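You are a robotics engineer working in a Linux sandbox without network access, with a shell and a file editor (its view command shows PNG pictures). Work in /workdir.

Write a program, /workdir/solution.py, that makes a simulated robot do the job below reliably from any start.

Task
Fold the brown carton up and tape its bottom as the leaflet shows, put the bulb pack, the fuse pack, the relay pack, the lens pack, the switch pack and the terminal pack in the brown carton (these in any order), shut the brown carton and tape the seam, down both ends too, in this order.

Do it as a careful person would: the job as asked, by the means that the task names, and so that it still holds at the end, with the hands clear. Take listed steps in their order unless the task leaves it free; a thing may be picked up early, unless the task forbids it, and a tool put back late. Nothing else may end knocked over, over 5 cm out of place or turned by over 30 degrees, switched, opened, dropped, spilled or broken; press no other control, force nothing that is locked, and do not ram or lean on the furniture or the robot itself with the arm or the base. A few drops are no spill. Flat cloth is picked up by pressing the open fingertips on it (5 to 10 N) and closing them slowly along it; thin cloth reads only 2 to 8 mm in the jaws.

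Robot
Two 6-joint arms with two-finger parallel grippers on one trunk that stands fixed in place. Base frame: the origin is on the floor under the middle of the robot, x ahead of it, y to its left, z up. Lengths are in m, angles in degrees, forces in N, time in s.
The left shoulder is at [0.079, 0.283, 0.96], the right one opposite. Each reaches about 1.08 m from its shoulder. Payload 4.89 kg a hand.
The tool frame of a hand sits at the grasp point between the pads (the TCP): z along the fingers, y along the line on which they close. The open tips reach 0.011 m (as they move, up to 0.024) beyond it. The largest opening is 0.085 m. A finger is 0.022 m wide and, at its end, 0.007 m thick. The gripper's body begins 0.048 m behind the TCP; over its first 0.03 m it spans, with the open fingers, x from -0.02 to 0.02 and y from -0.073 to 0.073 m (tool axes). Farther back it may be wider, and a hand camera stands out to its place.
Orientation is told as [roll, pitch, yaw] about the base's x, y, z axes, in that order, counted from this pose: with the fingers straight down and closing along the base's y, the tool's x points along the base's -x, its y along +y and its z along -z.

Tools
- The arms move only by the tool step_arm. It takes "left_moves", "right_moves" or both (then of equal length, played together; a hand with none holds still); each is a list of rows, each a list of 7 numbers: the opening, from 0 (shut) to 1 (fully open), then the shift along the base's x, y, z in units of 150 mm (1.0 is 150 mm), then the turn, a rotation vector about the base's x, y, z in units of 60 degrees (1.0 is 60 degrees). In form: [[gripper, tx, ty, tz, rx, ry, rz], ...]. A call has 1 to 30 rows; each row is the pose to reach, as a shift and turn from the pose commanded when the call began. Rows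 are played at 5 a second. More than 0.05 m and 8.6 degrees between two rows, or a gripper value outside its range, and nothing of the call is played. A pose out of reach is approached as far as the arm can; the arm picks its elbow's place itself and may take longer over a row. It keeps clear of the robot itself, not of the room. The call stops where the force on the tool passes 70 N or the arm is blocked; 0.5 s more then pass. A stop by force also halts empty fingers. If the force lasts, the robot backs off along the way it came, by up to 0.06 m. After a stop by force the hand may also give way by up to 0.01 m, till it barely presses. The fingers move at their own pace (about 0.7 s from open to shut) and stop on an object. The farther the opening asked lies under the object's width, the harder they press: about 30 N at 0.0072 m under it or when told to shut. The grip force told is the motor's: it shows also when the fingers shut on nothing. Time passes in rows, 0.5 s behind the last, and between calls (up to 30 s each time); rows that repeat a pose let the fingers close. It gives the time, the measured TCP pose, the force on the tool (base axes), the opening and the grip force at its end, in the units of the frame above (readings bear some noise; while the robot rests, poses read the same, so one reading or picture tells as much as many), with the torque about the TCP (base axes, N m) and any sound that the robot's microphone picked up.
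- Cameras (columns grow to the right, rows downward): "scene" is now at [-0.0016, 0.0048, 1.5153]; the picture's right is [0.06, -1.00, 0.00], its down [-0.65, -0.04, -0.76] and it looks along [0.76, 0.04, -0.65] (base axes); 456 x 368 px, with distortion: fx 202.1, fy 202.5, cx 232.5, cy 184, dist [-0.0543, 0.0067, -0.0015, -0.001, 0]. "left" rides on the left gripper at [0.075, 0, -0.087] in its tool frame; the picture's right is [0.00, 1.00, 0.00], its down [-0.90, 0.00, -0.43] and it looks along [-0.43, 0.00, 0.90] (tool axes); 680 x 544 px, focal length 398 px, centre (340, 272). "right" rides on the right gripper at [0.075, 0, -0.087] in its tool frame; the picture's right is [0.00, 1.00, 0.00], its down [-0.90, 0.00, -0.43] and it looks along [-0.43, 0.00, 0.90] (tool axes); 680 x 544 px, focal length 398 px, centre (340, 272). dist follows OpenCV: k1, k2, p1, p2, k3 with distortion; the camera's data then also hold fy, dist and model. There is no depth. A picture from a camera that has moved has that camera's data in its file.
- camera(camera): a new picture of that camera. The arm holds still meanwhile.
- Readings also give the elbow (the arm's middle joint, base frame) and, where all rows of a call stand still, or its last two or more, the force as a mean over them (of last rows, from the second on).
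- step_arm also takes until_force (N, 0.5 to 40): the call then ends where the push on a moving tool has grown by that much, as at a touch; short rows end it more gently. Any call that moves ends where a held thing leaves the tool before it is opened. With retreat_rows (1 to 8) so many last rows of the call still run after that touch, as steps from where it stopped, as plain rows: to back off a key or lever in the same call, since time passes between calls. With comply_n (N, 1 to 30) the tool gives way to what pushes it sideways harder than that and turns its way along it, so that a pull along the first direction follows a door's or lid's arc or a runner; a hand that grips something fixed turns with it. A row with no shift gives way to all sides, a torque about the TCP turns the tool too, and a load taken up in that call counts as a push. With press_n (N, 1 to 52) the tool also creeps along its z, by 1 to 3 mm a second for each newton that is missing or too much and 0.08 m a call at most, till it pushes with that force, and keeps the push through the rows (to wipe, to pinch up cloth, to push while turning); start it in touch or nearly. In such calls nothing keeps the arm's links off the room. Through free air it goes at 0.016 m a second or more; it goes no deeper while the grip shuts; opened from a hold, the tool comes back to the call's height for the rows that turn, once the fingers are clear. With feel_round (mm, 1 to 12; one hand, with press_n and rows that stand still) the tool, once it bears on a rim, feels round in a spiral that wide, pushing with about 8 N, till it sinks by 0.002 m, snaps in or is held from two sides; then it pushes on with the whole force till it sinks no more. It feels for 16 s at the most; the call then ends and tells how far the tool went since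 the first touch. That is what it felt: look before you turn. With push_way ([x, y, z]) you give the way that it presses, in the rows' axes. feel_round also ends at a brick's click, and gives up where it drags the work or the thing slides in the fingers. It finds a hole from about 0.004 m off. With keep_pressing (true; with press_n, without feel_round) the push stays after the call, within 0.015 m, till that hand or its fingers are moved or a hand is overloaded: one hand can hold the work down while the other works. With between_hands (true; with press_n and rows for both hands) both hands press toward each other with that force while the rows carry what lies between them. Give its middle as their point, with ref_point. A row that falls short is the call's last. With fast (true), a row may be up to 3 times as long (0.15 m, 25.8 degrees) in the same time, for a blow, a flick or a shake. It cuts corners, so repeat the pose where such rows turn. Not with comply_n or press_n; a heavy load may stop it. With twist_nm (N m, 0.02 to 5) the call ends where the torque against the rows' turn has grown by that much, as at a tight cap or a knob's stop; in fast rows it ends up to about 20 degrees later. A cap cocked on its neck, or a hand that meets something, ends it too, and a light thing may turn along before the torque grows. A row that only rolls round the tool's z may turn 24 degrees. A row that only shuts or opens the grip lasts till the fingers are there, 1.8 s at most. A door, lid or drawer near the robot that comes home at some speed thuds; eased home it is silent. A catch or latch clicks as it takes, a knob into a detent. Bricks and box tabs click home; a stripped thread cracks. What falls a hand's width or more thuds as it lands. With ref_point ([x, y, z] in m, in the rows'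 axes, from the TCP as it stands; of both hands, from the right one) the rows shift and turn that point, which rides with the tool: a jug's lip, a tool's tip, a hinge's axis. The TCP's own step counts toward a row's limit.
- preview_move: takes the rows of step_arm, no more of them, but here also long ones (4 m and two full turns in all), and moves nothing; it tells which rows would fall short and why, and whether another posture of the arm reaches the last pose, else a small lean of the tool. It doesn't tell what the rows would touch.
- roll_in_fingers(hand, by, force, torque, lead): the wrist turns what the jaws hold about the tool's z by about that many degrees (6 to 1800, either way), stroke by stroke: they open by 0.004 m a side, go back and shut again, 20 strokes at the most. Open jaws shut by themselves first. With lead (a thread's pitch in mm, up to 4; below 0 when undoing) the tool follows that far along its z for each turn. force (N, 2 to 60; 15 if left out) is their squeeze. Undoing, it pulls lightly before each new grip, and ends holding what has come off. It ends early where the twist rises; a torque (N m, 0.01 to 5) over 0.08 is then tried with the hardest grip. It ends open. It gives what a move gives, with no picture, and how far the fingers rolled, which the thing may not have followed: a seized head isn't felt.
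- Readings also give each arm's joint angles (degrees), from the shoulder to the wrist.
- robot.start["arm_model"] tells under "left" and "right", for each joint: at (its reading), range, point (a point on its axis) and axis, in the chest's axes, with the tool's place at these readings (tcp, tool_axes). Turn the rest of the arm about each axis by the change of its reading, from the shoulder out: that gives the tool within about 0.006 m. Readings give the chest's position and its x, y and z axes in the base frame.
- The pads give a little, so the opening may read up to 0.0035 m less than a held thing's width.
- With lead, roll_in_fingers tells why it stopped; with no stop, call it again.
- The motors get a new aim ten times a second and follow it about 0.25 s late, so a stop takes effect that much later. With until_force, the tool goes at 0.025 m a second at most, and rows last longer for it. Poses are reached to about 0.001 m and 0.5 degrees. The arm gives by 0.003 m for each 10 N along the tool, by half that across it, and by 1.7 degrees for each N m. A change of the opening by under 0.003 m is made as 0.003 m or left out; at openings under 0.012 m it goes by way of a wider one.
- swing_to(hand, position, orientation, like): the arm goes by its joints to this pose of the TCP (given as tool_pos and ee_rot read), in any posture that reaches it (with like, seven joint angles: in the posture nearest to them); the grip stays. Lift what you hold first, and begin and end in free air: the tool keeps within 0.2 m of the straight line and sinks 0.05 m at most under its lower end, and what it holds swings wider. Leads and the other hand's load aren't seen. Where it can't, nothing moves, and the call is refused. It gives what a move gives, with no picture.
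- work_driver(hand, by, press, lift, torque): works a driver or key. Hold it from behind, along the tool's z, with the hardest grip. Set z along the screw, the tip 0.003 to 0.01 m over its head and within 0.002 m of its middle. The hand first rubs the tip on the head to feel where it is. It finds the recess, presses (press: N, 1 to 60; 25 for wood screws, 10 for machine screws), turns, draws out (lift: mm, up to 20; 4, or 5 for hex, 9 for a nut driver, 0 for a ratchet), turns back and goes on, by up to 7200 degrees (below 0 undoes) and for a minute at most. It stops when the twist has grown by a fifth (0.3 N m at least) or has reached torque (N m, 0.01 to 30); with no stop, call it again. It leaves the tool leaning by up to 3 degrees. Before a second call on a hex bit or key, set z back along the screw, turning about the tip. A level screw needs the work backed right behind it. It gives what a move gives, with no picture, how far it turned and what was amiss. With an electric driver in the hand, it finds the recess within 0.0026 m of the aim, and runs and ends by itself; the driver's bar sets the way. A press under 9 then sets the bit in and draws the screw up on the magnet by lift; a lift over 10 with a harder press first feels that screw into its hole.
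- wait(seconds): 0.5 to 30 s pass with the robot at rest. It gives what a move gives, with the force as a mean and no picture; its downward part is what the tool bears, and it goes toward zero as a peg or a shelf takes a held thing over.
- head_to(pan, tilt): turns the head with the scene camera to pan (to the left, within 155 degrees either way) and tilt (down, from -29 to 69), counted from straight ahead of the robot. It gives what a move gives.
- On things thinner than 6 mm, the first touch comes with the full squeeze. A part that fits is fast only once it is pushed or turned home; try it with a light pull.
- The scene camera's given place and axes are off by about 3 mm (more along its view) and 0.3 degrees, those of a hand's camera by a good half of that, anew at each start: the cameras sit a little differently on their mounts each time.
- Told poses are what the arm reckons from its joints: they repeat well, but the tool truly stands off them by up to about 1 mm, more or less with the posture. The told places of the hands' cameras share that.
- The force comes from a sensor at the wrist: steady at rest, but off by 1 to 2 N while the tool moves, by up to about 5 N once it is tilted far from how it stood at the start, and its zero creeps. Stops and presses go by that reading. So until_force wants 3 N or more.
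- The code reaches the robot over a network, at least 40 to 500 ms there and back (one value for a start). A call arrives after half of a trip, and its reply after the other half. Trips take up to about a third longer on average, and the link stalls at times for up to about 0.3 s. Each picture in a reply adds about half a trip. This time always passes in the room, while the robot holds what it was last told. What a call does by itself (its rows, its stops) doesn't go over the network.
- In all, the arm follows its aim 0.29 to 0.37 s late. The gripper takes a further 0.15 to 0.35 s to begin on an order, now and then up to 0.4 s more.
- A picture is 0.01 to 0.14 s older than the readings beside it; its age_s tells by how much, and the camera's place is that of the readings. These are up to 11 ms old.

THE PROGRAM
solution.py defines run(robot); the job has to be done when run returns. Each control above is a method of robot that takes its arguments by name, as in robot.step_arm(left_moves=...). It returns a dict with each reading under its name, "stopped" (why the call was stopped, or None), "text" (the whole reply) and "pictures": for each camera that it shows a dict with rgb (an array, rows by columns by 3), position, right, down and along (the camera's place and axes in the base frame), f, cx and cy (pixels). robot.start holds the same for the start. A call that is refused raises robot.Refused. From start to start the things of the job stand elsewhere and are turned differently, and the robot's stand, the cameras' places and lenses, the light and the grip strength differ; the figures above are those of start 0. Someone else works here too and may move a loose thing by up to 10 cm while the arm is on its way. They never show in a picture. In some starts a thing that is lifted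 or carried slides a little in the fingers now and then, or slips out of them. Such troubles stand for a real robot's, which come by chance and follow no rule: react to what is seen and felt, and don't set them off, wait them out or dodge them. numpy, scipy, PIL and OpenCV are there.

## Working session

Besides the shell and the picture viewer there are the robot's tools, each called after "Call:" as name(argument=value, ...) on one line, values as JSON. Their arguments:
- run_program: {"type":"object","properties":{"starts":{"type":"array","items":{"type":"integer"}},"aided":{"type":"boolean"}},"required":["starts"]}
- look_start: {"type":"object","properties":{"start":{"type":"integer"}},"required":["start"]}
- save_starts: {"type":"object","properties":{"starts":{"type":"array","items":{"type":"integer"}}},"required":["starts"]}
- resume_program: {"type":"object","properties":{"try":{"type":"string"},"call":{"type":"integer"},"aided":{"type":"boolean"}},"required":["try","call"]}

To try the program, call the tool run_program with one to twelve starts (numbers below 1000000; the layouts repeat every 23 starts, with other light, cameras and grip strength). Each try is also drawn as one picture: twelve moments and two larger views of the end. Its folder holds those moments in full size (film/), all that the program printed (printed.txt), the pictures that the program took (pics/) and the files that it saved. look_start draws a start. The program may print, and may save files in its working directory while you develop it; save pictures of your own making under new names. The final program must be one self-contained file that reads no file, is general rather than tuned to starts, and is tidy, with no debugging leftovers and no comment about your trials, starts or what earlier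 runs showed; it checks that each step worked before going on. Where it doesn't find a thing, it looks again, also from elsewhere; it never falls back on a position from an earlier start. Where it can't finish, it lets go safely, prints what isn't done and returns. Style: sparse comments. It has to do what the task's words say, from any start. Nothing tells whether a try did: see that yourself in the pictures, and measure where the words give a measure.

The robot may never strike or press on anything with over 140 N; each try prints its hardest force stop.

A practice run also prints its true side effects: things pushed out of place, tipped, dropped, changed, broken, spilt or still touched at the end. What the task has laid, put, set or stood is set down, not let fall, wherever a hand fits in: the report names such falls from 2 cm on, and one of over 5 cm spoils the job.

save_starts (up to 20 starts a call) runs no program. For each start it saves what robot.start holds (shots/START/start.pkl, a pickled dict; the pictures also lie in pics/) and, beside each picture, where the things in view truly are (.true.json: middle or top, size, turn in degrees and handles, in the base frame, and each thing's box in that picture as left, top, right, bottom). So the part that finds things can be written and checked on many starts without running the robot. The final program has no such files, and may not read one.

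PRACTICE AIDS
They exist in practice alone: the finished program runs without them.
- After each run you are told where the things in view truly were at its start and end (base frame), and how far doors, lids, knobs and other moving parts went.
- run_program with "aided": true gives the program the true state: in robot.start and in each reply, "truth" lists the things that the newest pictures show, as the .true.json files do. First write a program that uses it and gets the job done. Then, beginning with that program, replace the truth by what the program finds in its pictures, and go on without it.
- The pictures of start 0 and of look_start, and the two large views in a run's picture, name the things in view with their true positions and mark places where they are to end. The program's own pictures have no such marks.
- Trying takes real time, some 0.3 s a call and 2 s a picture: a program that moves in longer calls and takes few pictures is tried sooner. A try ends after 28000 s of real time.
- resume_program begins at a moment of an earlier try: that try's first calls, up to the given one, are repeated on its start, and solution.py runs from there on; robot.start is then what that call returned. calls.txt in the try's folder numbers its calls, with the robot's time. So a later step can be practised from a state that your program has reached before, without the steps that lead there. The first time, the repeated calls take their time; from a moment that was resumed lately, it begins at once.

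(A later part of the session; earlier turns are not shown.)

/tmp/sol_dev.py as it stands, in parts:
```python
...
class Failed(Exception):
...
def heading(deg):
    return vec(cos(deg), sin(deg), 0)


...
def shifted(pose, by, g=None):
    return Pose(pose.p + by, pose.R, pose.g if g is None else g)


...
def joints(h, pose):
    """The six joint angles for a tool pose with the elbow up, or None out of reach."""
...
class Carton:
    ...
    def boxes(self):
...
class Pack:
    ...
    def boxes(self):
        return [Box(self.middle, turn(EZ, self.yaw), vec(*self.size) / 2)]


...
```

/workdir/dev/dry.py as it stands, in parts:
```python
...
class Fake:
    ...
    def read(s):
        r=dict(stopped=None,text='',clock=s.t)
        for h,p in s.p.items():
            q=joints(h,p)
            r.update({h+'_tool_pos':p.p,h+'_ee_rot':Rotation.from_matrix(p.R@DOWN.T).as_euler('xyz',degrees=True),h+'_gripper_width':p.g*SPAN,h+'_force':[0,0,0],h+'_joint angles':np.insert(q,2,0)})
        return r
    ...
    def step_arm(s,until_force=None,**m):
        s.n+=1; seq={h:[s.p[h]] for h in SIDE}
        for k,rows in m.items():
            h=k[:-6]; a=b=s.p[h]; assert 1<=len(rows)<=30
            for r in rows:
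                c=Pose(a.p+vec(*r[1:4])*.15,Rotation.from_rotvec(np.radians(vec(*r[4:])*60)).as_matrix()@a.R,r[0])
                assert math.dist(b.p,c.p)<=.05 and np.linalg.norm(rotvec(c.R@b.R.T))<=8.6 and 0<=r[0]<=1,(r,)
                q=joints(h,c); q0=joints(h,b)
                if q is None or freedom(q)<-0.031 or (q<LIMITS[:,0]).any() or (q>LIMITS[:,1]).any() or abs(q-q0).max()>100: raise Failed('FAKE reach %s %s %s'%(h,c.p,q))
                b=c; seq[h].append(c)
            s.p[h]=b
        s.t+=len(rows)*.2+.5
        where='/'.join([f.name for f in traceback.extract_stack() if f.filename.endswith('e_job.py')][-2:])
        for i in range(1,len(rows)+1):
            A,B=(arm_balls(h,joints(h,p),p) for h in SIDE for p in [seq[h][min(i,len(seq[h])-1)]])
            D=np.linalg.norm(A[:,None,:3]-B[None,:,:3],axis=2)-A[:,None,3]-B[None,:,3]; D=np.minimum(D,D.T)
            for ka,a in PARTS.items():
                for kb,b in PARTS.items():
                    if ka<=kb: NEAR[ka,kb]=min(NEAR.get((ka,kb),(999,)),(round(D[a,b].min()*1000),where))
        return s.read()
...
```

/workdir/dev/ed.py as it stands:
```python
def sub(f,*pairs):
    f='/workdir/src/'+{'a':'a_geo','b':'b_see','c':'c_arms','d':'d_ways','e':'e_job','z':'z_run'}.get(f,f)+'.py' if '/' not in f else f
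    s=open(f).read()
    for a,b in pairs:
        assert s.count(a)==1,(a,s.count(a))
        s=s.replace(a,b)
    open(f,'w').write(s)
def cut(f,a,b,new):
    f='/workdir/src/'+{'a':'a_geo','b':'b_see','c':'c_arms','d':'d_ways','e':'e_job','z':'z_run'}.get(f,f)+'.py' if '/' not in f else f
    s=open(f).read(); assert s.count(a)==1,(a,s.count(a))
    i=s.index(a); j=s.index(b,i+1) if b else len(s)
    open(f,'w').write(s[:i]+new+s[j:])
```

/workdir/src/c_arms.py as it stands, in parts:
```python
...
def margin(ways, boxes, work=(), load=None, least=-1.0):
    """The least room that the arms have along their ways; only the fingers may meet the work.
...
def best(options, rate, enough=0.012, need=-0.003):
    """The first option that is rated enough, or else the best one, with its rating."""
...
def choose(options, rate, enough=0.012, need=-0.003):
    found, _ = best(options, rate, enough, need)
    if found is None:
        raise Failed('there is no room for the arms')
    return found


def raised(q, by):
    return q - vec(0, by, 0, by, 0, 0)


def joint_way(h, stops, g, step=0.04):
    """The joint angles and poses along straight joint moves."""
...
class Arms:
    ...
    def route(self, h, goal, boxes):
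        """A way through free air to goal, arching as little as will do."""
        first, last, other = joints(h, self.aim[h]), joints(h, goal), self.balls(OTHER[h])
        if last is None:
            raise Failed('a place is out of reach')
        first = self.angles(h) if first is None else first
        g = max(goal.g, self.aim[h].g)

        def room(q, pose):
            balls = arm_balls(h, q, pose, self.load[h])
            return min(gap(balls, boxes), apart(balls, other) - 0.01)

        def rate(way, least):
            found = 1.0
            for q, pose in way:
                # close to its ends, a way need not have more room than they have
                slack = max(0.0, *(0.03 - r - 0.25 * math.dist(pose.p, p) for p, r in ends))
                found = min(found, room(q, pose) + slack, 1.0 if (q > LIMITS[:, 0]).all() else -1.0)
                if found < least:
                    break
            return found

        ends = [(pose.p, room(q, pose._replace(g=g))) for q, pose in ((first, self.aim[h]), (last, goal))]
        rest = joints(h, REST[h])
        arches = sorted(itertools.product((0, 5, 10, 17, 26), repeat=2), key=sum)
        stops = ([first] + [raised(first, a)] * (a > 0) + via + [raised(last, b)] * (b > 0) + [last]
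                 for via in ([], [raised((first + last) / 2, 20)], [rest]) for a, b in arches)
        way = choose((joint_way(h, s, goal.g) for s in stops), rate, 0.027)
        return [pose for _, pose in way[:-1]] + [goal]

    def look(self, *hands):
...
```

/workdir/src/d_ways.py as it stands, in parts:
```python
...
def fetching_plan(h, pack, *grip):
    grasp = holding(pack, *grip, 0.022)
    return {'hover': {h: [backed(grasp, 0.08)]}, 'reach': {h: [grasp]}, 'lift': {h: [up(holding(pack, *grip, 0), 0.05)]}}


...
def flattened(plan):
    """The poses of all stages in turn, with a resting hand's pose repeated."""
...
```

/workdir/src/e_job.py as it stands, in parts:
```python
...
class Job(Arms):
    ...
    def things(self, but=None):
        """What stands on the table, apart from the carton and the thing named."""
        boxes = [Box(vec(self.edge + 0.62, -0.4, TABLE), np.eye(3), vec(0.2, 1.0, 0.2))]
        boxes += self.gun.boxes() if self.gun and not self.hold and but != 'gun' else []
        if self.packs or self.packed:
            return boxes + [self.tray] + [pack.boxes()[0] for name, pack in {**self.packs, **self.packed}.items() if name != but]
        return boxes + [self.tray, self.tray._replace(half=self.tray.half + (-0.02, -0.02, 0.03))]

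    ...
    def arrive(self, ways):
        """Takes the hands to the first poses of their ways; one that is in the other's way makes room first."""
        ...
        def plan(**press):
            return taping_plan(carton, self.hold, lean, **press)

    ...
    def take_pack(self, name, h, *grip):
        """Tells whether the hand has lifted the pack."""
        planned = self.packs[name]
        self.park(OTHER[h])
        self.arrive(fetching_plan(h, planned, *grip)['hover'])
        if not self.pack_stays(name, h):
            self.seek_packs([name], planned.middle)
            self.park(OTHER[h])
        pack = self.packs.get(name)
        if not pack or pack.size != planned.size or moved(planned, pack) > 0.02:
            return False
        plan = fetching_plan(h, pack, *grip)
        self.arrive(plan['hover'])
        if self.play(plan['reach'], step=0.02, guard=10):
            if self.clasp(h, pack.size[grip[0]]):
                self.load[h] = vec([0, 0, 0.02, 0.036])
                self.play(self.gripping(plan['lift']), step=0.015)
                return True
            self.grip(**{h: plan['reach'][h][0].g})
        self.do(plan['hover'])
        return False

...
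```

```bash
cd /workdir && python3 - <<'EOF'
exec(open('/workdir/dev/ed.py').read())
sub('c',("""        stops = ([first] + [raised(first, a)] * (a > 0) + via + [raised(last, b)] * (b > 0) + [last]
                 for via in ([], [raised((first + last) / 2, 20)], [rest]) for a, b in arches)
        way = choose((joint_way(h, s, goal.g) for s in stops), rate, 0.027)
        return [pose for _, pose in way[:-1]] + [goal]
""","""        sidesteps = (joints(h, shifted(self.aim[h], heading(yaw) * 0.05)) for yaw in range(0, 360, 45))
        for starts in ([[first]], ([first, q] for q in sidesteps if q is not None)):
            stops = (start + [raised(start[-1], a)] * (a > 0) + via + [raised(last, b)] * (b > 0) + [last]
                     for start in starts for via in ([], [raised((first + last) / 2, 20)], [rest]) for a, b in arches)
            way, _ = best((joint_way(h, s, goal.g) for s in stops), rate, 0.027)
            if way:
                return [pose for _, pose in way[:-1]] + [goal]
        raise Failed('there is no way for the %s hand' % h)
"""))
sub('e',("""        plan = fetching_plan(h, pack, *grip)
        self.arrive(plan['hover'])
""","""        plan = fetching_plan(h, pack, *grip)
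        if margin(flattened(plan), self.things(name) + self.carton.boxes()) < -0.006:
            return False
        self.arrive(plan['hover'])
"""))
EOF
sed -i 's/(q<LIMITS\[:,0\]).any() or (q>LIMITS\[:,1\]).any()/(q<LIMITS[:,0]-1.3).any() or (q>LIMITS[:,1]+1.3).any()/' dev/dry.py
(OMP_NUM_THREADS=1 timeout 300 python3 dev/fuzz.py 101 6,20 2 | cut -c1-220 & OMP_NUM_THREADS=1 timeout 300 python3 dev/fuzz.py 200 0,2,8,3,10 5 upright,pack_up | grep -v 'ok cpu [0-9]* *$' | cut -c1-220; wait)
```

```text
101 6 ok cpu 12 
101 20 ok cpu 6 
102 6 ok cpu 8 
102 20 ok cpu 6 
203 10 FAIL Failed('there is no way for the right hand') ['pack_up:805', 'move_pack:772', 'view_of:133', 'arrive:95', 'travel:83', 'route:190'] tRsRlRrRfR! cpu 4
```

```bash
cd /workdir && cp -r src /tmp/src_w11 && dev/build work && python3 -c "import ast;ast.parse(open('solution.py').read())" && wc -l solution.py
```

```text
2393 lines
2393 solution.py
```

Call:
run_program(starts=[54,60,64,65,66,67,68,69,70,71,72,73])

```text
start 54: the program ran to its end; ended at 1187 s after 457 calls; force stops 0; side effects: none; picture: runs/065_start54/film.png
truly, at the start (base frame, m): brown carton middle [0.812, -0.126, 0.722], turned -96.0 degrees; bulb pack middle [0.717, 0.058, 0.742], turned 9.0 degrees; brown carton inside top [0.77, -0.121, 0.798], turned -96.0 degrees; fuse pack middle [0.802, 0.069, 0.742], turned 4.0 degrees; relay pack middle [0.707, 0.138, 0.742], turned 8.0 degrees; lens pack middle [0.793, 0.148, 0.742], turned 11.0 degrees; switch pack middle [0.698, 0.217, 0.742], turned 5.0 degrees; terminal pack middle [0.783, 0.227, 0.742], turned 7.0 degrees; green packing tray middle [0.75, 0.143, 0.726], turned 7.0 degrees; brown carton back bottom flap middle [0.71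, -0.266, 0.731], turned to 0.0 degrees (shut 90.0, open 0.0); brown carton front bottom flap middle [0.726, -0.117, 0.722], turned to 0.0 degrees (shut 90.0, open 0.0); brown carton left bottom flap middle [0.733, -0.087, 0.728], turned to 0.0 degrees (shut 90.0, open 0.0); brown carton back wall middle [0.796, -0.275, 0.731], turned to 178.0 degrees (shut 90.0, open 0.0); brown carton left wall middle [0.815, -0.096, 0.728], turned to 2.0 degrees (shut 90.0, open 0.0); brown carton back top flap middle [0.882, -0.284, 0.731], turned to 0.0 degrees (shut 90.0, open 0.0); brown carton left top flap middle [0.897, -0.104, 0.728], turned to 0.0 degrees (shut 90.0, open 0.0)
truly, at the end (base frame, m): brown carton middle [0.796, -0.116, 0.77], turned -47.0 degrees
truly, parts that move: brown carton back bottom flap turns from 90 (shut) to 0 (open) degrees: 0 at the start, -18.8 to 90.3 on the way, 90 at the end; brown carton front bottom flap turns from 90 (shut) to 0 (open) degrees: 0 at the start, 0 to 90.3 on the way, 90 at the end; brown carton left bottom flap turns from 90 (shut) to 0 (open) degrees: 0 at the start, -0.2 to 92.8 on the way, 89.7 at the end; brown carton back wall turns from 90 (shut) to 0 (open) degrees: 178 at the start, 45 to 178 on the way, 91.3 at the end; brown carton left wall turns from 90 (shut) to 0 (open) degrees: 2 at the start, 2 to 135 on the way, 88.7 at the end; brown carton back top flap turns from 90 (shut) to 0 (open) degrees: 0 at the start, -39.6 to 90.3 on the way, 90.2 at the end; brown carton left top flap turns from 90 (shut) to 0 (open) degrees: 0 at the start, -0.1 to 92.2 on the way, 89.9 at the end; brown carton front top flap turns from 90 (shut) to 0 (open) degrees: 0 at the start, -33.4 to 90.1 on the way, 90.1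 at the end
OK

start 60: the program ran to its end; ended at 1474 s after 518 calls; force stops 0; side effects: none; picture: runs/065_start60/film.png
truly, at the start (base frame, m): bulb pack middle [0.807, 0.175, 0.742], turned -108.0 degrees; brown carton inside top [0.823, -0.186, 0.798], turned -83.0 degrees; fuse pack middle [0.778, 0.094, 0.742], turned -113.0 degrees; relay pack middle [0.882, 0.148, 0.742], turned -109.0 degrees; lens pack middle [0.853, 0.067, 0.742], turned -106.0 degrees; switch pack middle [0.957, 0.12, 0.742], turned -112.0 degrees; terminal pack middle [0.928, 0.04, 0.742], turned -110.0 degrees; brown carton front bottom flap middle [0.779, -0.192, 0.722], turned to 0.0 degrees (shut 90.0, open 0.0); brown carton left bottom flap middle [0.78, -0.161, 0.728], turned to 0.0 degrees (shut 90.0, open 0.0); brown carton back bottom flap middle [0.798, -0.34, 0.731], turned to 0.0 degrees (shut 90.0, open 0.0); green packing tray middle [0.867, 0.107, 0.726], turned -110.0 degrees; brown carton left wall middle [0.861, -0.151, 0.728], turned to 2.0 degrees (shut 90.0, open 0.0); brown carton back wall middle [0.883, -0.33, 0.731], turned to 178.0 degrees (shut 90.0, open 0.0); brown carton left top flap middle [0.943, -0.141, 0.728], turned to 0.0 degrees (shut 90.0, open 0.0)
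truly, at the end (base frame, m): brown carton middle [0.843, -0.07, 0.77], turned -48.0 degrees
truly, parts that move: brown carton front bottom flap turns from 90 (shut) to 0 (open) degrees: 0 at the start, 0 to 90.3 on the way, 90 at the end; brown carton left bottom flap turns from 90 (shut) to 0 (open) degrees: 0 at the start, 0 to 92.8 on the way, 89.7 at the end; brown carton back bottom flap turns from 90 (shut) to 0 (open) degrees: 0 at the start, -19 to 90.3 on the way, 90 at the end; brown carton left wall turns from 90 (shut) to 0 (open) degrees: 2 at the start, 2 to 135 on the way, 88.6 at the end; brown carton back wall turns from 90 (shut) to 0 (open) degrees: 178 at the start, 45 to 178 on the way, 91.4 at the end; brown carton left top flap turns from 90 (shut) to 0 (open) degrees: 0 at the start, -0.3 to 90.2 on the way, 89.9 at the end; brown carton front top flap turns from 90 (shut) to 0 (open) degrees: 0 at the start, -37.8 to 90.3 on the way, 90.3 at the end; brown carton right bottom flap turns from 90 (shut) to 0 (open) degrees: -0 at the start, -0.2 to 92.4 on the way, 89.7 at the end
!! #493 Failed('a hand fell short') ['seal:1816', 'tape_seam:1799', 'do:866']
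OK

start 64: the program ran to its end; ended at 1318 s after 476 calls; force stops 0; side effects: none; picture: runs/065_start64/film.png
truly, at the start (base frame, m): brown carton middle [0.785, -0.16, 0.722], turned -108.0 degrees; bulb pack middle [0.772, 0.028, 0.742], turned 7.0 degrees; brown carton inside top [0.745, -0.147, 0.798], turned -108.0 degrees; fuse pack middle [0.857, 0.036, 0.742], turned 2.0 degrees; relay pack middle [0.765, 0.108, 0.742], turned 6.0 degrees; lens pack middle [0.85, 0.115, 0.742], turned 9.0 degrees; switch pack middle [0.758, 0.188, 0.742], turned 3.0 degrees; terminal pack middle [0.844, 0.195, 0.742], turned 5.0 degrees; brown carton back bottom flap middle [0.657, -0.277, 0.731], turned to 0.0 degrees (shut 90.0, open 0.0); brown carton front bottom flap middle [0.702, -0.134, 0.722], turned to 0.0 degrees (shut 90.0, open 0.0); brown carton left bottom flap middle [0.715, -0.106, 0.728], turned to 0.0 degrees (shut 90.0, open 0.0); brown carton back wall middle [0.739, -0.303, 0.731], turned to 178.0 degrees (shut 90.0, open 0.0); brown carton left wall middle [0.794, -0.131, 0.728], turned to 2.0 degrees (shut 90.0, open 0.0); brown carton back top flap middle [0.822, -0.329, 0.731], turned to 0.0 degrees (shut 90.0, open 0.0); brown carton left top flap middle [0.872, -0.156, 0.728], turned to 0.0 degrees (shut 90.0, open 0.0); brown carton front top flap middle [0.867, -0.186, 0.722], turned to 0.0 degrees (shut 90.0, open 0.0)
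truly, at the end (base frame, m): brown carton middle [0.799, -0.146, 0.77], turned -48.0 degrees
truly, parts that move: brown carton back bottom flap turns from 90 (shut) to 0 (open) degrees: 0 at the start, -19.5 to 90.3 on the way, 89.9 at the end; brown carton front bottom flap turns from 90 (shut) to 0 (open) degrees: 0 at the start, 0 to 90.3 on the way, 90 at the end; brown carton left bottom flap turns from 90 (shut) to 0 (open) degrees: 0 at the start, -0.5 to 90 on the way, 89.7 at the end; brown carton back wall turns from 90 (shut) to 0 (open) degrees: 178 at the start, 45 to 178 on the way, 91.5 at the end; brown carton left wall turns from 90 (shut) to 0 (open) degrees: 2 at the start, 2 to 135 on the way, 88.5 at the end; brown carton back top flap turns from 90 (shut) to 0 (open) degrees: 0 at the start, -39.5 to 90.3 on the way, 90.2 at the end; brown carton left top flap turns from 90 (shut) to 0 (open) degrees: 0 at the start, -0.3 to 91.4 on the way, 89.9 at the end; brown carton front top flap turns from 90 (shut) to 0 (open) degrees: 0 at the start, -33.6 to 90.1 on the way, 90 at the end
OK

start 65: the program ran to its end; ended at 938 s after 415 calls; force stops 0; side effects: none; picture: runs/065_start65/film.png
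truly, at the start (base frame, m): bulb pack middle [0.756, 0.131, 0.742], turned -99.0 degrees; brown carton inside top [0.783, -0.167, 0.798], turned -102.0 degrees; fuse pack middle [0.739, 0.046, 0.742], turned -104.0 degrees; relay pack middle [0.834, 0.116, 0.742], turned -100.0 degrees; lens pack middle [0.818, 0.031, 0.742], turned -97.0 degrees; switch pack middle [0.913, 0.1, 0.742], turned -103.0 degrees; terminal pack middle [0.896, 0.016, 0.742], turned -101.0 degrees; brown carton back bottom flap middle [0.708, -0.304, 0.731], turned to 0.0 degrees (shut 90.0, open 0.0); brown carton front bottom flap middle [0.74, -0.157, 0.722], turned to 0.0 degrees (shut 90.0, open 0.0); brown carton left bottom flap middle [0.75, -0.129, 0.728], turned to 0.0 degrees (shut 90.0, open 0.0); brown carton back wall middle [0.792, -0.322, 0.731], turned to 178.0 degrees (shut 90.0, open 0.0); brown carton left wall middle [0.831, -0.146, 0.728], turned to 2.0 degrees (shut 90.0, open 0.0); brown carton back top flap middle [0.877, -0.341, 0.731], turned to 0.0 degrees (shut 90.0, open 0.0); green packing tray middle [0.826, 0.073, 0.726], turned -101.0 degrees
truly, at the end (base frame, m): brown carton middle [0.671, -0.204, 0.844], turned -50.0 degrees; bulb pack middle [0.756, 0.131, 0.742], turned -99.0 degrees; brown carton inside top [0.729, -0.155, 0.886], turned -50.0 degrees; fuse pack middle [0.739, 0.046, 0.742], turned -104.0 degrees; relay pack middle [0.834, 0.116, 0.742], turned -100.0 degrees; lens pack middle [0.818, 0.031, 0.742], turned -97.0 degrees; switch pack middle [0.913, 0.1, 0.742], turned -103.0 degrees; terminal pack middle [0.896, 0.016, 0.742], turned -101.0 degrees; red tape gun middle [0.671, -0.522, 0.769], turned 180.0 degrees
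truly, parts that move: brown carton back bottom flap turns from 90 (shut) to 0 (open) degrees: 0 at the start, -17.8 to 90.3 on the way, 90.2 at the end; brown carton front bottom flap turns from 90 (shut) to 0 (open) degrees: 0 at the start, 0 to 90.3 on the way, 90.2 at the end; brown carton left bottom flap turns from 90 (shut) to 0 (open) degrees: 0 at the start, -0.3 to 93.2 on the way, 89.9 at the end; brown carton back wall turns from 90 (shut) to 0 (open) degrees: 178 at the start, 45 to 178 on the way, 91.1 at the end; brown carton left wall turns from 90 (shut) to 0 (open) degrees: 2 at the start, 2 to 135 on the way, 88.9 at the end; brown carton back top flap turns from 90 (shut) to 0 (open) degrees: 0 at the start, -0.3 to 3.7 on the way, 1.4 at the end; brown carton left top flap turns from 90 (shut) to 0 (open) degrees: 0 at the start, -0.4 to 0 on the way, -0.3 at the end; brown carton front top flap turns from 90 (shut) to 0 (open) degrees: 0 at the start, -0.3 to 3.6 on the way, 0.4 at the end
!! #146 Slipped('a thing has slipped out of the right hand') ['seal:1816', 'tape_seam:1802', 'put_gun_back:1692', 'move:869', 'do:865', 'play:848', 'check_loads:1662', 'check_loads:862']
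!! #306 Failed('the tape gun does not get back to its place') ['restore_gun:1712']
!! #369 Failed('the tape gun was not found') ['restore_gun:1701', 'see_gun:2320', 'see_gun:1609']
!! #392 Failed('the tape gun was not found') ['restore_gun:1701', 'see_gun:2320', 'see_gun:1609']
!! #415 Failed('the tape gun was not found') ['restore_gun:1701', 'see_gun:2320', 'see_gun:1609']
!! #415 Failed('put the tape gun aside') []
FAILED #415 Failed('put the tape gun aside') ['work:2358']

start 66: the program ran to its end; ended at 1226 s after 498 calls; force stops 0; side effects: none; picture: runs/065_start66/film.png
truly, at the start (base frame, m): brown carton middle [0.77, -0.234, 0.722], turned -87.0 degrees; bulb pack middle [0.82, -0.03, 0.742], turned 35.0 degrees; brown carton inside top [0.727, -0.236, 0.798], turned -87.0 degrees; fuse pack middle [0.893, 0.017, 0.742], turned 30.0 degrees; relay pack middle [0.777, 0.038, 0.742], turned 34.0 degrees; lens pack middle [0.85, 0.084, 0.742], turned 37.0 degrees; switch pack middle [0.734, 0.105, 0.742], turned 31.0 degrees; terminal pack middle [0.806, 0.151, 0.742], turned 33.0 degrees; brown carton front bottom flap middle [0.683, -0.238, 0.722], turned to 0.0 degrees (shut 90.0, open 0.0); brown carton left bottom flap middle [0.686, -0.208, 0.728], turned to 0.0 degrees (shut 90.0, open 0.0); brown carton back bottom flap middle [0.691, -0.388, 0.731], turned to 0.0 degrees (shut 90.0, open 0.0); brown carton left wall middle [0.768, -0.204, 0.728], turned to 2.0 degrees (shut 90.0, open 0.0); brown carton back wall middle [0.777, -0.384, 0.731], turned to 178.0 degrees (shut 90.0, open 0.0); brown carton left top flap middle [0.85, -0.2, 0.728], turned to 0.0 degrees (shut 90.0, open 0.0); brown carton front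 top flap middle [0.856, -0.23, 0.722], turned to 0.0 degrees (shut 90.0, open 0.0); brown carton back top flap middle [0.863, -0.379, 0.731], turned to 0.0 degrees (shut 90.0, open 0.0)
truly, at the end (base frame, m): brown carton middle [0.742, -0.106, 0.77], turned -48.0 degrees
truly, parts that move: brown carton front bottom flap turns from 90 (shut) to 0 (open) degrees: 0 at the start, -0.6 to 90.3 on the way, 90 at the end; brown carton left bottom flap turns from 90 (shut) to 0 (open) degrees: 0 at the start, 0 to 90.6 on the way, 89.7 at the end; brown carton back bottom flap turns from 90 (shut) to 0 (open) degrees: 0 at the start, -13.1 to 90.3 on the way, 89.9 at the end; brown carton left wall turns from 90 (shut) to 0 (open) degrees: 2 at the start, 2 to 135 on the way, 88.5 at the end; brown carton back wall turns from 90 (shut) to 0 (open) degrees: 178 at the start, 45 to 178 on the way, 91.5 at the end; brown carton left top flap turns from 90 (shut) to 0 (open) degrees: 0 at the start, -0.1 to 92.7 on the way, 89.8 at the end; brown carton front top flap turns from 90 (shut) to 0 (open) degrees: 0 at the start, -36 to 89.9 on the way, 89.9 at the end; brown carton back top flap turns from 90 (shut) to 0 (open) degrees: 0 at the start, -41.1 to 90.3 on the way, 90.2 at the end
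!! #147 Slipped('a thing has slipped out of the right hand') ['seal:1816', 'tape_seam:1802', 'put_gun_back:1692', 'move:869', 'do:865', 'play:848', 'check_loads:1662', 'check_loads:862']
OK

start 67: the program ran to its end; ended at 1431 s after 572 calls; force stops 0; side effects: none; picture: runs/065_start67/film.png
truly, at the start (base frame, m): bulb pack middle [0.919, 0.175, 0.742], turned 169.0 degrees; brown carton inside top [0.866, -0.169, 0.798], turned -111.0 degrees; fuse pack middle [0.836, 0.195, 0.742], turned 164.0 degrees; relay pack middle [0.901, 0.097, 0.742], turned 168.0 degrees; lens pack middle [0.817, 0.117, 0.742], turned 171.0 degrees; switch pack middle [0.883, 0.02, 0.742], turned 165.0 degrees; terminal pack middle [0.799, 0.039, 0.742], turned 167.0 degrees; brown carton back bottom flap middle [0.771, -0.294, 0.731], turned to 0.0 degrees (shut 90.0, open 0.0); brown carton right bottom flap middle [0.764, -0.323, 0.724], turned to -0.0 degrees (shut 90.0, open 0.0); brown carton front bottom flap middle [0.825, -0.154, 0.722], turned to 0.0 degrees (shut 90.0, open 0.0); green packing tray middle [0.859, 0.107, 0.726], turned 167.0 degrees; brown carton left bottom flap middle [0.839, -0.127, 0.728], turned to 0.0 degrees (shut 90.0, open 0.0)
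truly, at the end (base frame, m): brown carton middle [0.887, -0.14, 0.77], turned -48.0 degrees
truly, parts that move: brown carton back bottom flap turns from 90 (shut) to 0 (open) degrees: 0 at the start, -11.6 to 90.3 on the way, 89.9 at the end; brown carton right bottom flap turns from 90 (shut) to 0 (open) degrees: -0 at the start, -0.9 to 90.3 on the way, 89.7 at the end; brown carton front bottom flap turns from 90 (shut) to 0 (open) degrees: 0 at the start, -0.3 to 90.3 on the way, 90 at the end; brown carton left bottom flap turns from 90 (shut) to 0 (open) degrees: 0 at the start, -0.3 to 90.9 on the way, 89.7 at the end; brown carton back wall turns from 90 (shut) to 0 (open) degrees: 178 at the start, 45 to 178 on the way, 91.7 at the end; brown carton left wall turns from 90 (shut) to 0 (open) degrees: 2 at the start, 2 to 135 on the way, 88.3 at the end; brown carton back top flap turns from 90 (shut) to 0 (open) degrees: 0 at the start, -41.1 to 90.3 on the way, 90.1 at the end; brown carton front top flap turns from 90 (shut) to 0 (open) degrees: 0 at the start, -33.1 to 89.9 on the way, 89.9 at the end
!! #153 Slipped('a thing has slipped out of the right hand') ['seal:1816', 'tape_seam:1802', 'put_gun_back:1692', 'move:869', 'do:865', 'play:848', 'check_loads:1662', 'check_loads:862']
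OK

start 68: the program ran to its end; ended at 1120 s after 466 calls; force stops 0; side effects: none; picture: runs/065_start68/film.png
truly, at the start (base frame, m): brown carton middle [0.755, -0.165, 0.722], turned -90.0 degrees; bulb pack middle [0.66, 0.157, 0.742], turned -86.0 degrees; brown carton inside top [0.713, -0.165, 0.798], turned -90.0 degrees; fuse pack middle [0.664, 0.071, 0.742], turned -91.0 degrees; relay pack middle [0.74, 0.161, 0.742], turned -87.0 degrees; lens pack middle [0.744, 0.075, 0.742], turned -84.0 degrees; switch pack middle [0.82, 0.164, 0.742], turned -90.0 degrees; terminal pack middle [0.824, 0.078, 0.742], turned -88.0 degrees; brown carton left bottom flap middle [0.673, -0.135, 0.728], turned to 0.0 degrees (shut 90.0, open 0.0); brown carton front bottom flap middle [0.669, -0.165, 0.722], turned to 0.0 degrees (shut 90.0, open 0.0); brown carton left wall middle [0.755, -0.135, 0.728], turned to 2.0 degrees (shut 90.0, open 0.0); brown carton back bottom flap middle [0.669, -0.315, 0.731], turned to 0.0 degrees (shut 90.0, open 0.0); brown carton back wall middle [0.755, -0.315, 0.731], turned to 178.0 degrees (shut 90.0, open 0.0); brown carton left top flap middle [0.838, -0.135, 0.728], turned to 0.0 degrees (shut 90.0, open 0.0); brown carton front top flap middle [0.842, -0.165, 0.722], turned to 0.0 degrees (shut 90.0, open 0.0); brown carton back top flap middle [0.842, -0.315, 0.731], turned to 0.0 degrees (shut 90.0, open 0.0)
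truly, at the end (base frame, m): brown carton middle [0.744, -0.107, 0.77], turned -49.0 degrees
truly, parts that move: brown carton left bottom flap turns from 90 (shut) to 0 (open) degrees: 0 at the start, -0.2 to 92.9 on the way, 89.7 at the end; brown carton front bottom flap turns from 90 (shut) to 0 (open) degrees: 0 at the start, 0 to 90.3 on the way, 90 at the end; brown carton left wall turns from 90 (shut) to 0 (open) degrees: 2 at the start, 2 to 135 on the way, 88.1 at the end; brown carton back bottom flap turns from 90 (shut) to 0 (open) degrees: 0 at the start, -17.8 to 90.3 on the way, 90 at the end; brown carton back wall turns from 90 (shut) to 0 (open) degrees: 178 at the start, 45 to 178 on the way, 91.9 at the end; brown carton left top flap turns from 90 (shut) to 0 (open) degrees: 0 at the start, -0.5 to 91.9 on the way, 89.9 at the end; brown carton front top flap turns from 90 (shut) to 0 (open) degrees: 0 at the start, -35.7 to 90.2 on the way, 90.2 at the end; brown carton back top flap turns from 90 (shut) to 0 (open) degrees: 0 at the start, -41.2 to 90.3 on the way, 90.2 at the end
OK

start 69: the program ran to its end; ended at 1439 s after 578 calls; force stops 0; side effects: none; picture: runs/065_start69/film.png
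truly, at the start (base frame, m): brown carton middle [0.843, -0.094, 0.722], turned -97.0 degrees; bulb pack middle [0.807, 0.234, 0.742], turned -99.0 degrees; brown carton inside top [0.802, -0.089, 0.798], turned -97.0 degrees; fuse pack middle [0.79, 0.15, 0.742], turned -104.0 degrees; relay pack middle [0.885, 0.219, 0.742], turned -100.0 degrees; lens pack middle [0.869, 0.135, 0.742], turned -97.0 degrees; switch pack middle [0.964, 0.204, 0.742], turned -103.0 degrees; terminal pack middle [0.947, 0.119, 0.742], turned -101.0 degrees; brown carton back bottom flap middle [0.74, -0.232, 0.731], turned to 0.0 degrees (shut 90.0, open 0.0); brown carton back wall middle [0.826, -0.243, 0.731], turned to 178.0 degrees (shut 90.0, open 0.0); brown carton back top flap middle [0.911, -0.253, 0.731], turned to 0.0 degrees (shut 90.0, open 0.0); brown carton front bottom flap middle [0.758, -0.084, 0.722], turned to 0.0 degrees (shut 90.0, open 0.0); red tape gun middle [0.883, -0.423, 0.749], turned 0.0 degrees; brown carton left bottom flap middle [0.765, -0.054, 0.728], turned to 0.0 degrees (shut 90.0, open 0.0); brown carton left wall middle [0.847, -0.064, 0.728], turned to 2.0 degrees (shut 90.0, open 0.0); green packing tray middle [0.877, 0.177, 0.726], turned -101.0 degrees
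truly, at the end (base frame, m): brown carton middle [0.848, -0.073, 0.77], turned -47.0 degrees
truly, parts that move: brown carton back bottom flap turns from 90 (shut) to 0 (open) degrees: 0 at the start, -17.6 to 90.3 on the way, 90 at the end; brown carton back wall turns from 90 (shut) to 0 (open) degrees: 178 at the start, 45 to 178 on the way, 91.8 at the end; brown carton back top flap turns from 90 (shut) to 0 (open) degrees: 0 at the start, -40.7 to 90.3 on the way, 90.2 at the end; brown carton front bottom flap turns from 90 (shut) to 0 (open) degrees: 0 at the start, -0.5 to 90.3 on the way, 90 at the end; brown carton left bottom flap turns from 90 (shut) to 0 (open) degrees: 0 at the start, 0 to 91.9 on the way, 89.7 at the end; brown carton left wall turns from 90 (shut) to 0 (open) degrees: 2 at the start, 2 to 135 on the way, 88.2 at the end; brown carton front top flap turns from 90 (shut) to 0 (open) degrees: 0 at the start, -32.8 to 90.1 on the way, 90.1 at the end; brown carton left top flap turns from 90 (shut) to 0 (open) degrees: 0 at the start, -0.4 to 91.5 on the way, 89.9 at the end
OK

start 70: the program ran to its end; ended at 1178 s after 462 calls; force stops 0; side effects: none; picture: runs/065_start70/film.png
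truly, at the start (base frame, m): bulb pack middle [0.681, 0.128, 0.742], turned -82.0 degrees; brown carton inside top [0.726, -0.166, 0.798], turned -111.0 degrees; fuse pack middle [0.691, 0.042, 0.742], turned -87.0 degrees; relay pack middle [0.761, 0.136, 0.742], turned -83.0 degrees; lens pack middle [0.77, 0.051, 0.742], turned -80.0 degrees; switch pack middle [0.84, 0.145, 0.742], turned -86.0 degrees; terminal pack middle [0.85, 0.06, 0.742], turned -84.0 degrees; brown carton back wall middle [0.712, -0.321, 0.731], turned to 178.0 degrees (shut 90.0, open 0.0); brown carton back top flap middle [0.793, -0.352, 0.731], turned to 0.0 degrees (shut 90.0, open 0.0); brown carton back bottom flap middle [0.632, -0.291, 0.731], turned to 0.0 degrees (shut 90.0, open 0.0); brown carton front top flap middle [0.846, -0.212, 0.722], turned to 0.0 degrees (shut 90.0, open 0.0); brown carton left wall middle [0.776, -0.153, 0.728], turned to 2.0 degrees (shut 90.0, open 0.0); red tape gun middle [0.807, -0.547, 0.749], turned 26.0 degrees; brown carton left top flap middle [0.853, -0.182, 0.728], turned to 0.0 degrees (shut 90.0, open 0.0); brown carton front bottom flap middle [0.685, -0.151, 0.722], turned to 0.0 degrees (shut 90.0, open 0.0); brown carton left bottom flap middle [0.699, -0.124, 0.728], turned to 0.0 degrees (shut 90.0, open 0.0)
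truly, at the end (base frame, m): brown carton middle [0.746, -0.137, 0.77], turned -47.0 degrees
truly, parts that move: brown carton back wall turns from 90 (shut) to 0 (open) degrees: 178 at the start, 45 to 178 on the way, 90.8 at the end; brown carton back top flap turns from 90 (shut) to 0 (open) degrees: 0 at the start, -39.6 to 90.3 on the way, 90.2 at the end; brown carton back bottom flap turns from 90 (shut) to 0 (open) degrees: 0 at the start, -19.6 to 90.3 on the way, 90 at the end; brown carton front top flap turns from 90 (shut) to 0 (open) degrees: 0 at the start, -33.5 to 90.3 on the way, 90.2 at the end; brown carton left wall turns from 90 (shut) to 0 (open) degrees: 2 at the start, 2 to 135 on the way, 89.2 at the end; brown carton left top flap turns from 90 (shut) to 0 (open) degrees: 0 at the start, -0.5 to 90.8 on the way, 89.9 at the end; brown carton front bottom flap turns from 90 (shut) to 0 (open) degrees: 0 at the start, 0 to 90.3 on the way, 90 at the end; brown carton left bottom flap turns from 90 (shut) to 0 (open) degrees: 0 at the start, -0.3 to 92 on the way, 89.7 at the end
OK

start 71: the program ran to its end; ended at 1566 s after 586 calls; force stops 0; side effects: none; picture: runs/065_start71/film.png
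truly, at the start (base frame, m): bulb pack middle [0.942, -0.03, 0.742], turned 93.0 degrees; brown carton inside top [0.813, -0.265, 0.798], turned -90.0 degrees; fuse pack middle [0.942, 0.056, 0.742], turned 88.0 degrees; relay pack middle [0.862, -0.031, 0.742], turned 92.0 degrees; lens pack middle [0.862, 0.055, 0.742], turned 95.0 degrees; switch pack middle [0.782, -0.032, 0.742], turned 89.0 degrees; terminal pack middle [0.782, 0.054, 0.742], turned 91.0 degrees; brown carton back bottom flap middle [0.769, -0.415, 0.731], turned to 0.0 degrees (shut 90.0, open 0.0); brown carton front bottom flap middle [0.769, -0.265, 0.722], turned to 0.0 degrees (shut 90.0, open 0.0); brown carton left bottom flap middle [0.773, -0.235, 0.728], turned to 0.0 degrees (shut 90.0, open 0.0); brown carton back wall middle [0.855, -0.415, 0.731], turned to 178.0 degrees (shut 90.0, open 0.0); brown carton left wall middle [0.855, -0.235, 0.728], turned to 2.0 degrees (shut 90.0, open 0.0); green packing tray middle [0.862, 0.012, 0.726], turned 91.0 degrees; brown carton back top flap middle [0.942, -0.415, 0.731], turned to 0.0 degrees (shut 90.0, open 0.0); brown carton left top flap middle [0.938, -0.235, 0.728], turned to 0.0 degrees (shut 90.0, open 0.0); brown carton front top flap middle [0.942, -0.265, 0.722], turned to 0.0 degrees (shut 90.0, open 0.0)
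truly, at the end (base frame, m): brown carton middle [0.847, -0.202, 0.77], turned -47.0 degrees
truly, parts that move: brown carton back bottom flap turns from 90 (shut) to 0 (open) degrees: 0 at the start, -19.9 to 90.3 on the way, 90 at the end; brown carton front bottom flap turns from 90 (shut) to 0 (open) degrees: 0 at the start, 0 to 90.3 on the way, 90 at the end; brown carton left bottom flap turns from 90 (shut) to 0 (open) degrees: 0 at the start, 0 to 93.3 on the way, 89.7 at the end; brown carton back wall turns from 90 (shut) to 0 (open) degrees: 178 at the start, 45 to 178 on the way, 91.1 at the end; brown carton left wall turns from 90 (shut) to 0 (open) degrees: 2 at the start, 2 to 135 on the way, 88.9 at the end; brown carton back top flap turns from 90 (shut) to 0 (open) degrees: 0 at the start, -40.4 to 90.3 on the way, 90.2 at the end; brown carton left top flap turns from 90 (shut) to 0 (open) degrees: 0 at the start, -0.2 to 92.3 on the way, 89.9 at the end; brown carton front top flap turns from 90 (shut) to 0 (open) degrees: 0 at the start, -33.5 to 90.1 on the way, 90.1 at the end
!! #317 Slipped('a thing has slipped out of the right hand') ['pack_up:2091', 'move_pack:2058', 'take_pack:2026', 'play:848', 'check_loads:1662', 'check_loads:862']
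OK

start 72: the program ran to its end; ended at 1352 s after 481 calls; force stops 0; side effects: none; picture: runs/065_start72/film.png
truly, at the start (base frame, m): bulb pack middle [0.721, 0.151, 0.742], turned -83.0 degrees; brown carton inside top [0.761, -0.135, 0.798], turned -113.0 degrees; fuse pack middle [0.728, 0.066, 0.742], turned -88.0 degrees; relay pack middle [0.801, 0.158, 0.742], turned -84.0 degrees; lens pack middle [0.807, 0.072, 0.742], turned -81.0 degrees; switch pack middle [0.88, 0.164, 0.742], turned -87.0 degrees; terminal pack middle [0.887, 0.078, 0.742], turned -85.0 degrees; brown carton back bottom flap middle [0.661, -0.256, 0.731], turned to 0.0 degrees (shut 90.0, open 0.0); brown carton back wall middle [0.74, -0.29, 0.731], turned to 178.0 degrees (shut 90.0, open 0.0); brown carton front bottom flap middle [0.72, -0.118, 0.722], turned to 0.0 degrees (shut 90.0, open 0.0); brown carton left bottom flap middle [0.735, -0.092, 0.728], turned to 0.0 degrees (shut 90.0, open 0.0); brown carton back top flap middle [0.82, -0.324, 0.731], turned to 0.0 degrees (shut 90.0, open 0.0); brown carton left wall middle [0.811, -0.124, 0.728], turned to 2.0 degrees (shut 90.0, open 0.0); brown carton front top flap middle [0.879, -0.186, 0.722], turned to 0.0 degrees (shut 90.0, open 0.0); brown carton left top flap middle [0.887, -0.157, 0.728], turned to 0.0 degrees (shut 90.0, open 0.0); green packing tray middle [0.804, 0.115, 0.726], turned -85.0 degrees
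truly, at the end (base frame, m): brown carton middle [0.748, -0.112, 0.77], turned -46.0 degrees
truly, parts that move: brown carton back bottom flap turns from 90 (shut) to 0 (open) degrees: 0 at the start, -13 to 90.3 on the way, 89.9 at the end; brown carton back wall turns from 90 (shut) to 0 (open) degrees: 178 at the start, 45 to 178 on the way, 91.7 at the end; brown carton front bottom flap turns from 90 (shut) to 0 (open) degrees: 0 at the start, -0.8 to 90.3 on the way, 90 at the end; brown carton left bottom flap turns from 90 (shut) to 0 (open) degrees: 0 at the start, 0 to 90 on the way, 89.7 at the end; brown carton back top flap turns from 90 (shut) to 0 (open) degrees: 0 at the start, -39.5 to 90.3 on the way, 90.1 at the end; brown carton left wall turns from 90 (shut) to 0 (open) degrees: 2 at the start, 2 to 135 on the way, 88.3 at the end; brown carton front top flap turns from 90 (shut) to 0 (open) degrees: 0 at the start, -33.4 to 90.1 on the way, 90.1 at the end; brown carton left top flap turns from 90 (shut) to 0 (open) degrees: 0 at the start, -0.4 to 91.2 on the way, 89.8 at the end
OK

start 73: the program ran to its end; ended at 1344 s after 518 calls; force stops 0; side effects: none; picture: runs/065_start73/film.png
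truly, at the start (base frame, m): brown carton middle [0.852, -0.139, 0.722], turned -105.0 degrees; bulb pack middle [0.764, 0.164, 0.742], turned -82.0 degrees; brown carton inside top [0.811, -0.128, 0.798], turned -105.0 degrees; fuse pack middle [0.772, 0.079, 0.742], turned -87.0 degrees; relay pack middle [0.844, 0.172, 0.742], turned -83.0 degrees; lens pack middle [0.852, 0.086, 0.742], turned -80.0 degrees; switch pack middle [0.923, 0.18, 0.742], turned -86.0 degrees; terminal pack middle [0.931, 0.094, 0.742], turned -84.0 degrees; brown carton back bottom flap middle [0.73, -0.262, 0.731], turned to 0.0 degrees (shut 90.0, open 0.0); brown carton front bottom flap middle [0.768, -0.117, 0.722], turned to 0.0 degrees (shut 90.0, open 0.0); brown carton left bottom flap middle [0.78, -0.089, 0.728], turned to 0.0 degrees (shut 90.0, open 0.0); brown carton back wall middle [0.814, -0.284, 0.731], turned to 178.0 degrees (shut 90.0, open 0.0); brown carton left wall middle [0.859, -0.11, 0.728], turned to 2.0 degrees (shut 90.0, open 0.0); green packing tray middle [0.848, 0.129, 0.726], turned -84.0 degrees; brown carton back top flap middle [0.897, -0.306, 0.731], turned to 0.0 degrees (shut 90.0, open 0.0); brown carton front top flap middle [0.935, -0.161, 0.722], turned to 0.0 degrees (shut 90.0, open 0.0)
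truly, at the end (base frame, m): brown carton middle [0.839, -0.096, 0.77], turned -48.0 degrees
truly, parts that move: brown carton back bottom flap turns from 90 (shut) to 0 (open) degrees: 0 at the start, -19 to 90.3 on the way, 90 at the end; brown carton front bottom flap turns from 90 (shut) to 0 (open) degrees: 0 at the start, 0 to 90.3 on the way, 90 at the end; brown carton left bottom flap turns from 90 (shut) to 0 (open) degrees: 0 at the start, -0.2 to 93 on the way, 89.7 at the end; brown carton back wall turns from 90 (shut) to 0 (open) degrees: 178 at the start, 45 to 178 on the way, 91.7 at the end; brown carton left wall turns from 90 (shut) to 0 (open) degrees: 2 at the start, 2 to 135 on the way, 88.3 at the end; brown carton back top flap turns from 90 (shut) to 0 (open) degrees: 0 at the start, -41 to 90.3 on the way, 90.2 at the end; brown carton front top flap turns from 90 (shut) to 0 (open) degrees: 0 at the start, -35.6 to 90.2 on the way, 90.1 at the end; brown carton left top flap turns from 90 (shut) to 0 (open) degrees: 0 at the start, -0.2 to 91.8 on the way, 89.9 at the end
OK
```

```bash
cd /workdir && grep -n "^==\|^!!\|gun" runs/065_start65/log.txt | sed -n '8,80p' | cut -c1-170; echo; grep -n -B6 -A12 "^!! #493" runs/065_start60/log.txt | cut -c1-220
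```

```text
19:== #102 t289 tape_seam inv(0.7352 -0.1740 -48.2 c90 n90 f90 r90 l90) 11:10
40:!! #146 Slipped('a thing has slipped out of the right hand') ['seal:1816', 'tape_seam:1802', 'put_gun_back:1692', 'move:869', 'do:865', 'play:848', 'check_loads:1662',
45:== #152 t402 restore_gun inv(0.7297 -0.1568 -49.8 c90 n90 f90 r90 l90) 11:16
46:   #168 gun (0.8150 -0.3240 0.0) 0
47:== #168 t433 rake_gun inv(0.7297 -0.1568 -49.8 c90 n90 f90 r90 l90) 11:16
49:   #188 gun (0.8230 -0.3270 0.0) 0
50:== #188 t474 rake_gun inv(0.7297 -0.1568 -49.8 c90 n90 f90 r90 l90) 11:18
52:   #208 gun (0.7020 -0.4951 0.0) 0
53:== #208 t513 rake_gun inv(0.7297 -0.1568 -49.8 c90 n90 f90 r90 l90) 11:19
54:   #227 gun (0.7020 -0.4950 0.0) 0
55:== #227 t547 rake_gun inv(0.7297 -0.1568 -49.8 c90 n90 f90 r90 l90) 11:20
56:   #246 gun (0.7010 -0.4951 0.0) 0
57:== #246 t581 rake_gun inv(0.7297 -0.1568 -49.8 c90 n90 f90 r90 l90) 11:21
58:   #265 gun (0.7020 -0.4950 0.0) 0
59:== #265 t616 rake_gun inv(0.7297 -0.1568 -49.8 c90 n90 f90 r90 l90) 11:22
60:   #284 gun (0.7010 -0.4953 0.0) 0
61:== #284 t650 rake_gun inv(0.7297 -0.1568 -49.8 c90 n90 f90 r90 l90) 11:23
62:   #303 gun (0.7010 -0.4950 0.0) 0
63:== #303 t684 rake_gun inv(0.7297 -0.1568 -49.8 c90 n90 f90 r90 l90) 11:25
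64:!! #306 Failed('the tape gun does not get back to its place') ['restore_gun:1712']
65:== #306 t695 let_go inv(0.7297 -0.1568 -49.8 c90 n90 f90 r90 l90) 11:25
68:== #314 t718 restore_gun inv(0.7299 -0.1561 -49.5 c90 n90 f90 r90 l90) 11:26
69:   #330 gun (0.7010 -0.4951 0.0) 0
70:== #330 t748 rake_gun inv(0.7299 -0.1561 -49.5 c90 n90 f90 r90 l90) 11:27
71:   #349 gun (0.7010 -0.4950 0.0) 0
72:== #349 t782 rake_gun inv(0.7299 -0.1561 -49.5 c90 n90 f90 r90 l90) 11:28
74:!! #369 Failed('the tape gun was not found') ['restore_gun:1701', 'see_gun:2320', 'see_gun:1609']
75:== #369 t825 let_go inv(0.7299 -0.1561 -49.5 c90 n90 f90 r90 l90) 11:29
78:== #376 t844 restore_gun inv(0.7299 -0.1561 -49.5 c90 n90 f90 r90 l90) 11:29
79:!! #392 Failed('the tape gun was not found') ['restore_gun:1701', 'see_gun:2320', 'see_gun:1609']
80:== #392 t881 let_go inv(0.7299 -0.1561 -49.5 c90 n90 f90 r90 l90) 11:30
83:== #399 t900 restore_gun inv(0.7299 -0.1561 -49.5 c90 n90 f90 r90 l90) 11:31
84:!! #415 Failed('the tape gun was not found') ['restore_gun:1701', 'see_gun:2320', 'see_gun:1609']
85:!! #415 Failed('put the tape gun aside') []
87:== #415 t937 end inv(0.7299 -0.1561 -49.5 c90 n90 f90 r90 l90) 11:32

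131-      #485 e-124 z-12 Fe0.5 f1.4 z-7.2 w0.0221
132-      #487 e-118 z-15 Fe-5.1 f1.6 z-6.6 w0.0221
133-      #489 e-118 z-16 Fe-6.1 f1.5 z-6.9 w0.0221
134-      #491 e-117 z-17 Fe-6.5 f1.6 z-6.7 w0.0221
135-   bear 0.0013 7.0
136-   #493 right hand out of reach, approached as far as the arm can: row 12 (row 12: the arm would meet the other arm; short by 0.006 m and 0.0 degrees)
137:!! #493 Failed('a hand fell short') ['seal:1816', 'tape_seam:1799', 'do:866']
138-== #493 t1382 let_go upr(0.7821 -0.1349 -48.4 c90 n90 f90 r90 l90) 11:52
139-   #494 right hand out of reach, approached as far as the arm can: row 1 (row 1: the arm would meet the other arm; short by 0.013 m and 0.0 degrees)
140-== #495 t1392 put_gun_down upr(0.7821 -0.1349 -48.4 c90 n90 f90 r90 l90) 11:52
141-   #509 see upr(0.7883 -0.1203 -48.3 c90 n90 f90 r52 l52) q0.77  
142-   #509 see upr(0.7871 -0.1199 -47.5 c90 n90 f90 r90 l90) q0.93  
143-== #509 t1442 restore_gun upr(0.7871 -0.1199 -47.5 c90 n90 f90 r90 l90) 11:54
144-   #515 see upr(0.7853 -0.1194 -48.8 c90 n90 f90 r90 l90) q0.87  
145-   #515 tape -1 1.00 
146-   #515 tape 0 1.00 
147-   #515 tape 1 1.00 
148-== #515 t1457 restore_gun upr(0.7853 -0.1194 -48.8 c90 n90 f90 r90 l90) 11:54
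149-== #518 t1474 end upr(0.7853 -0.1194 -48.8 c90 n90 f90 r90 l90) 11:54
```

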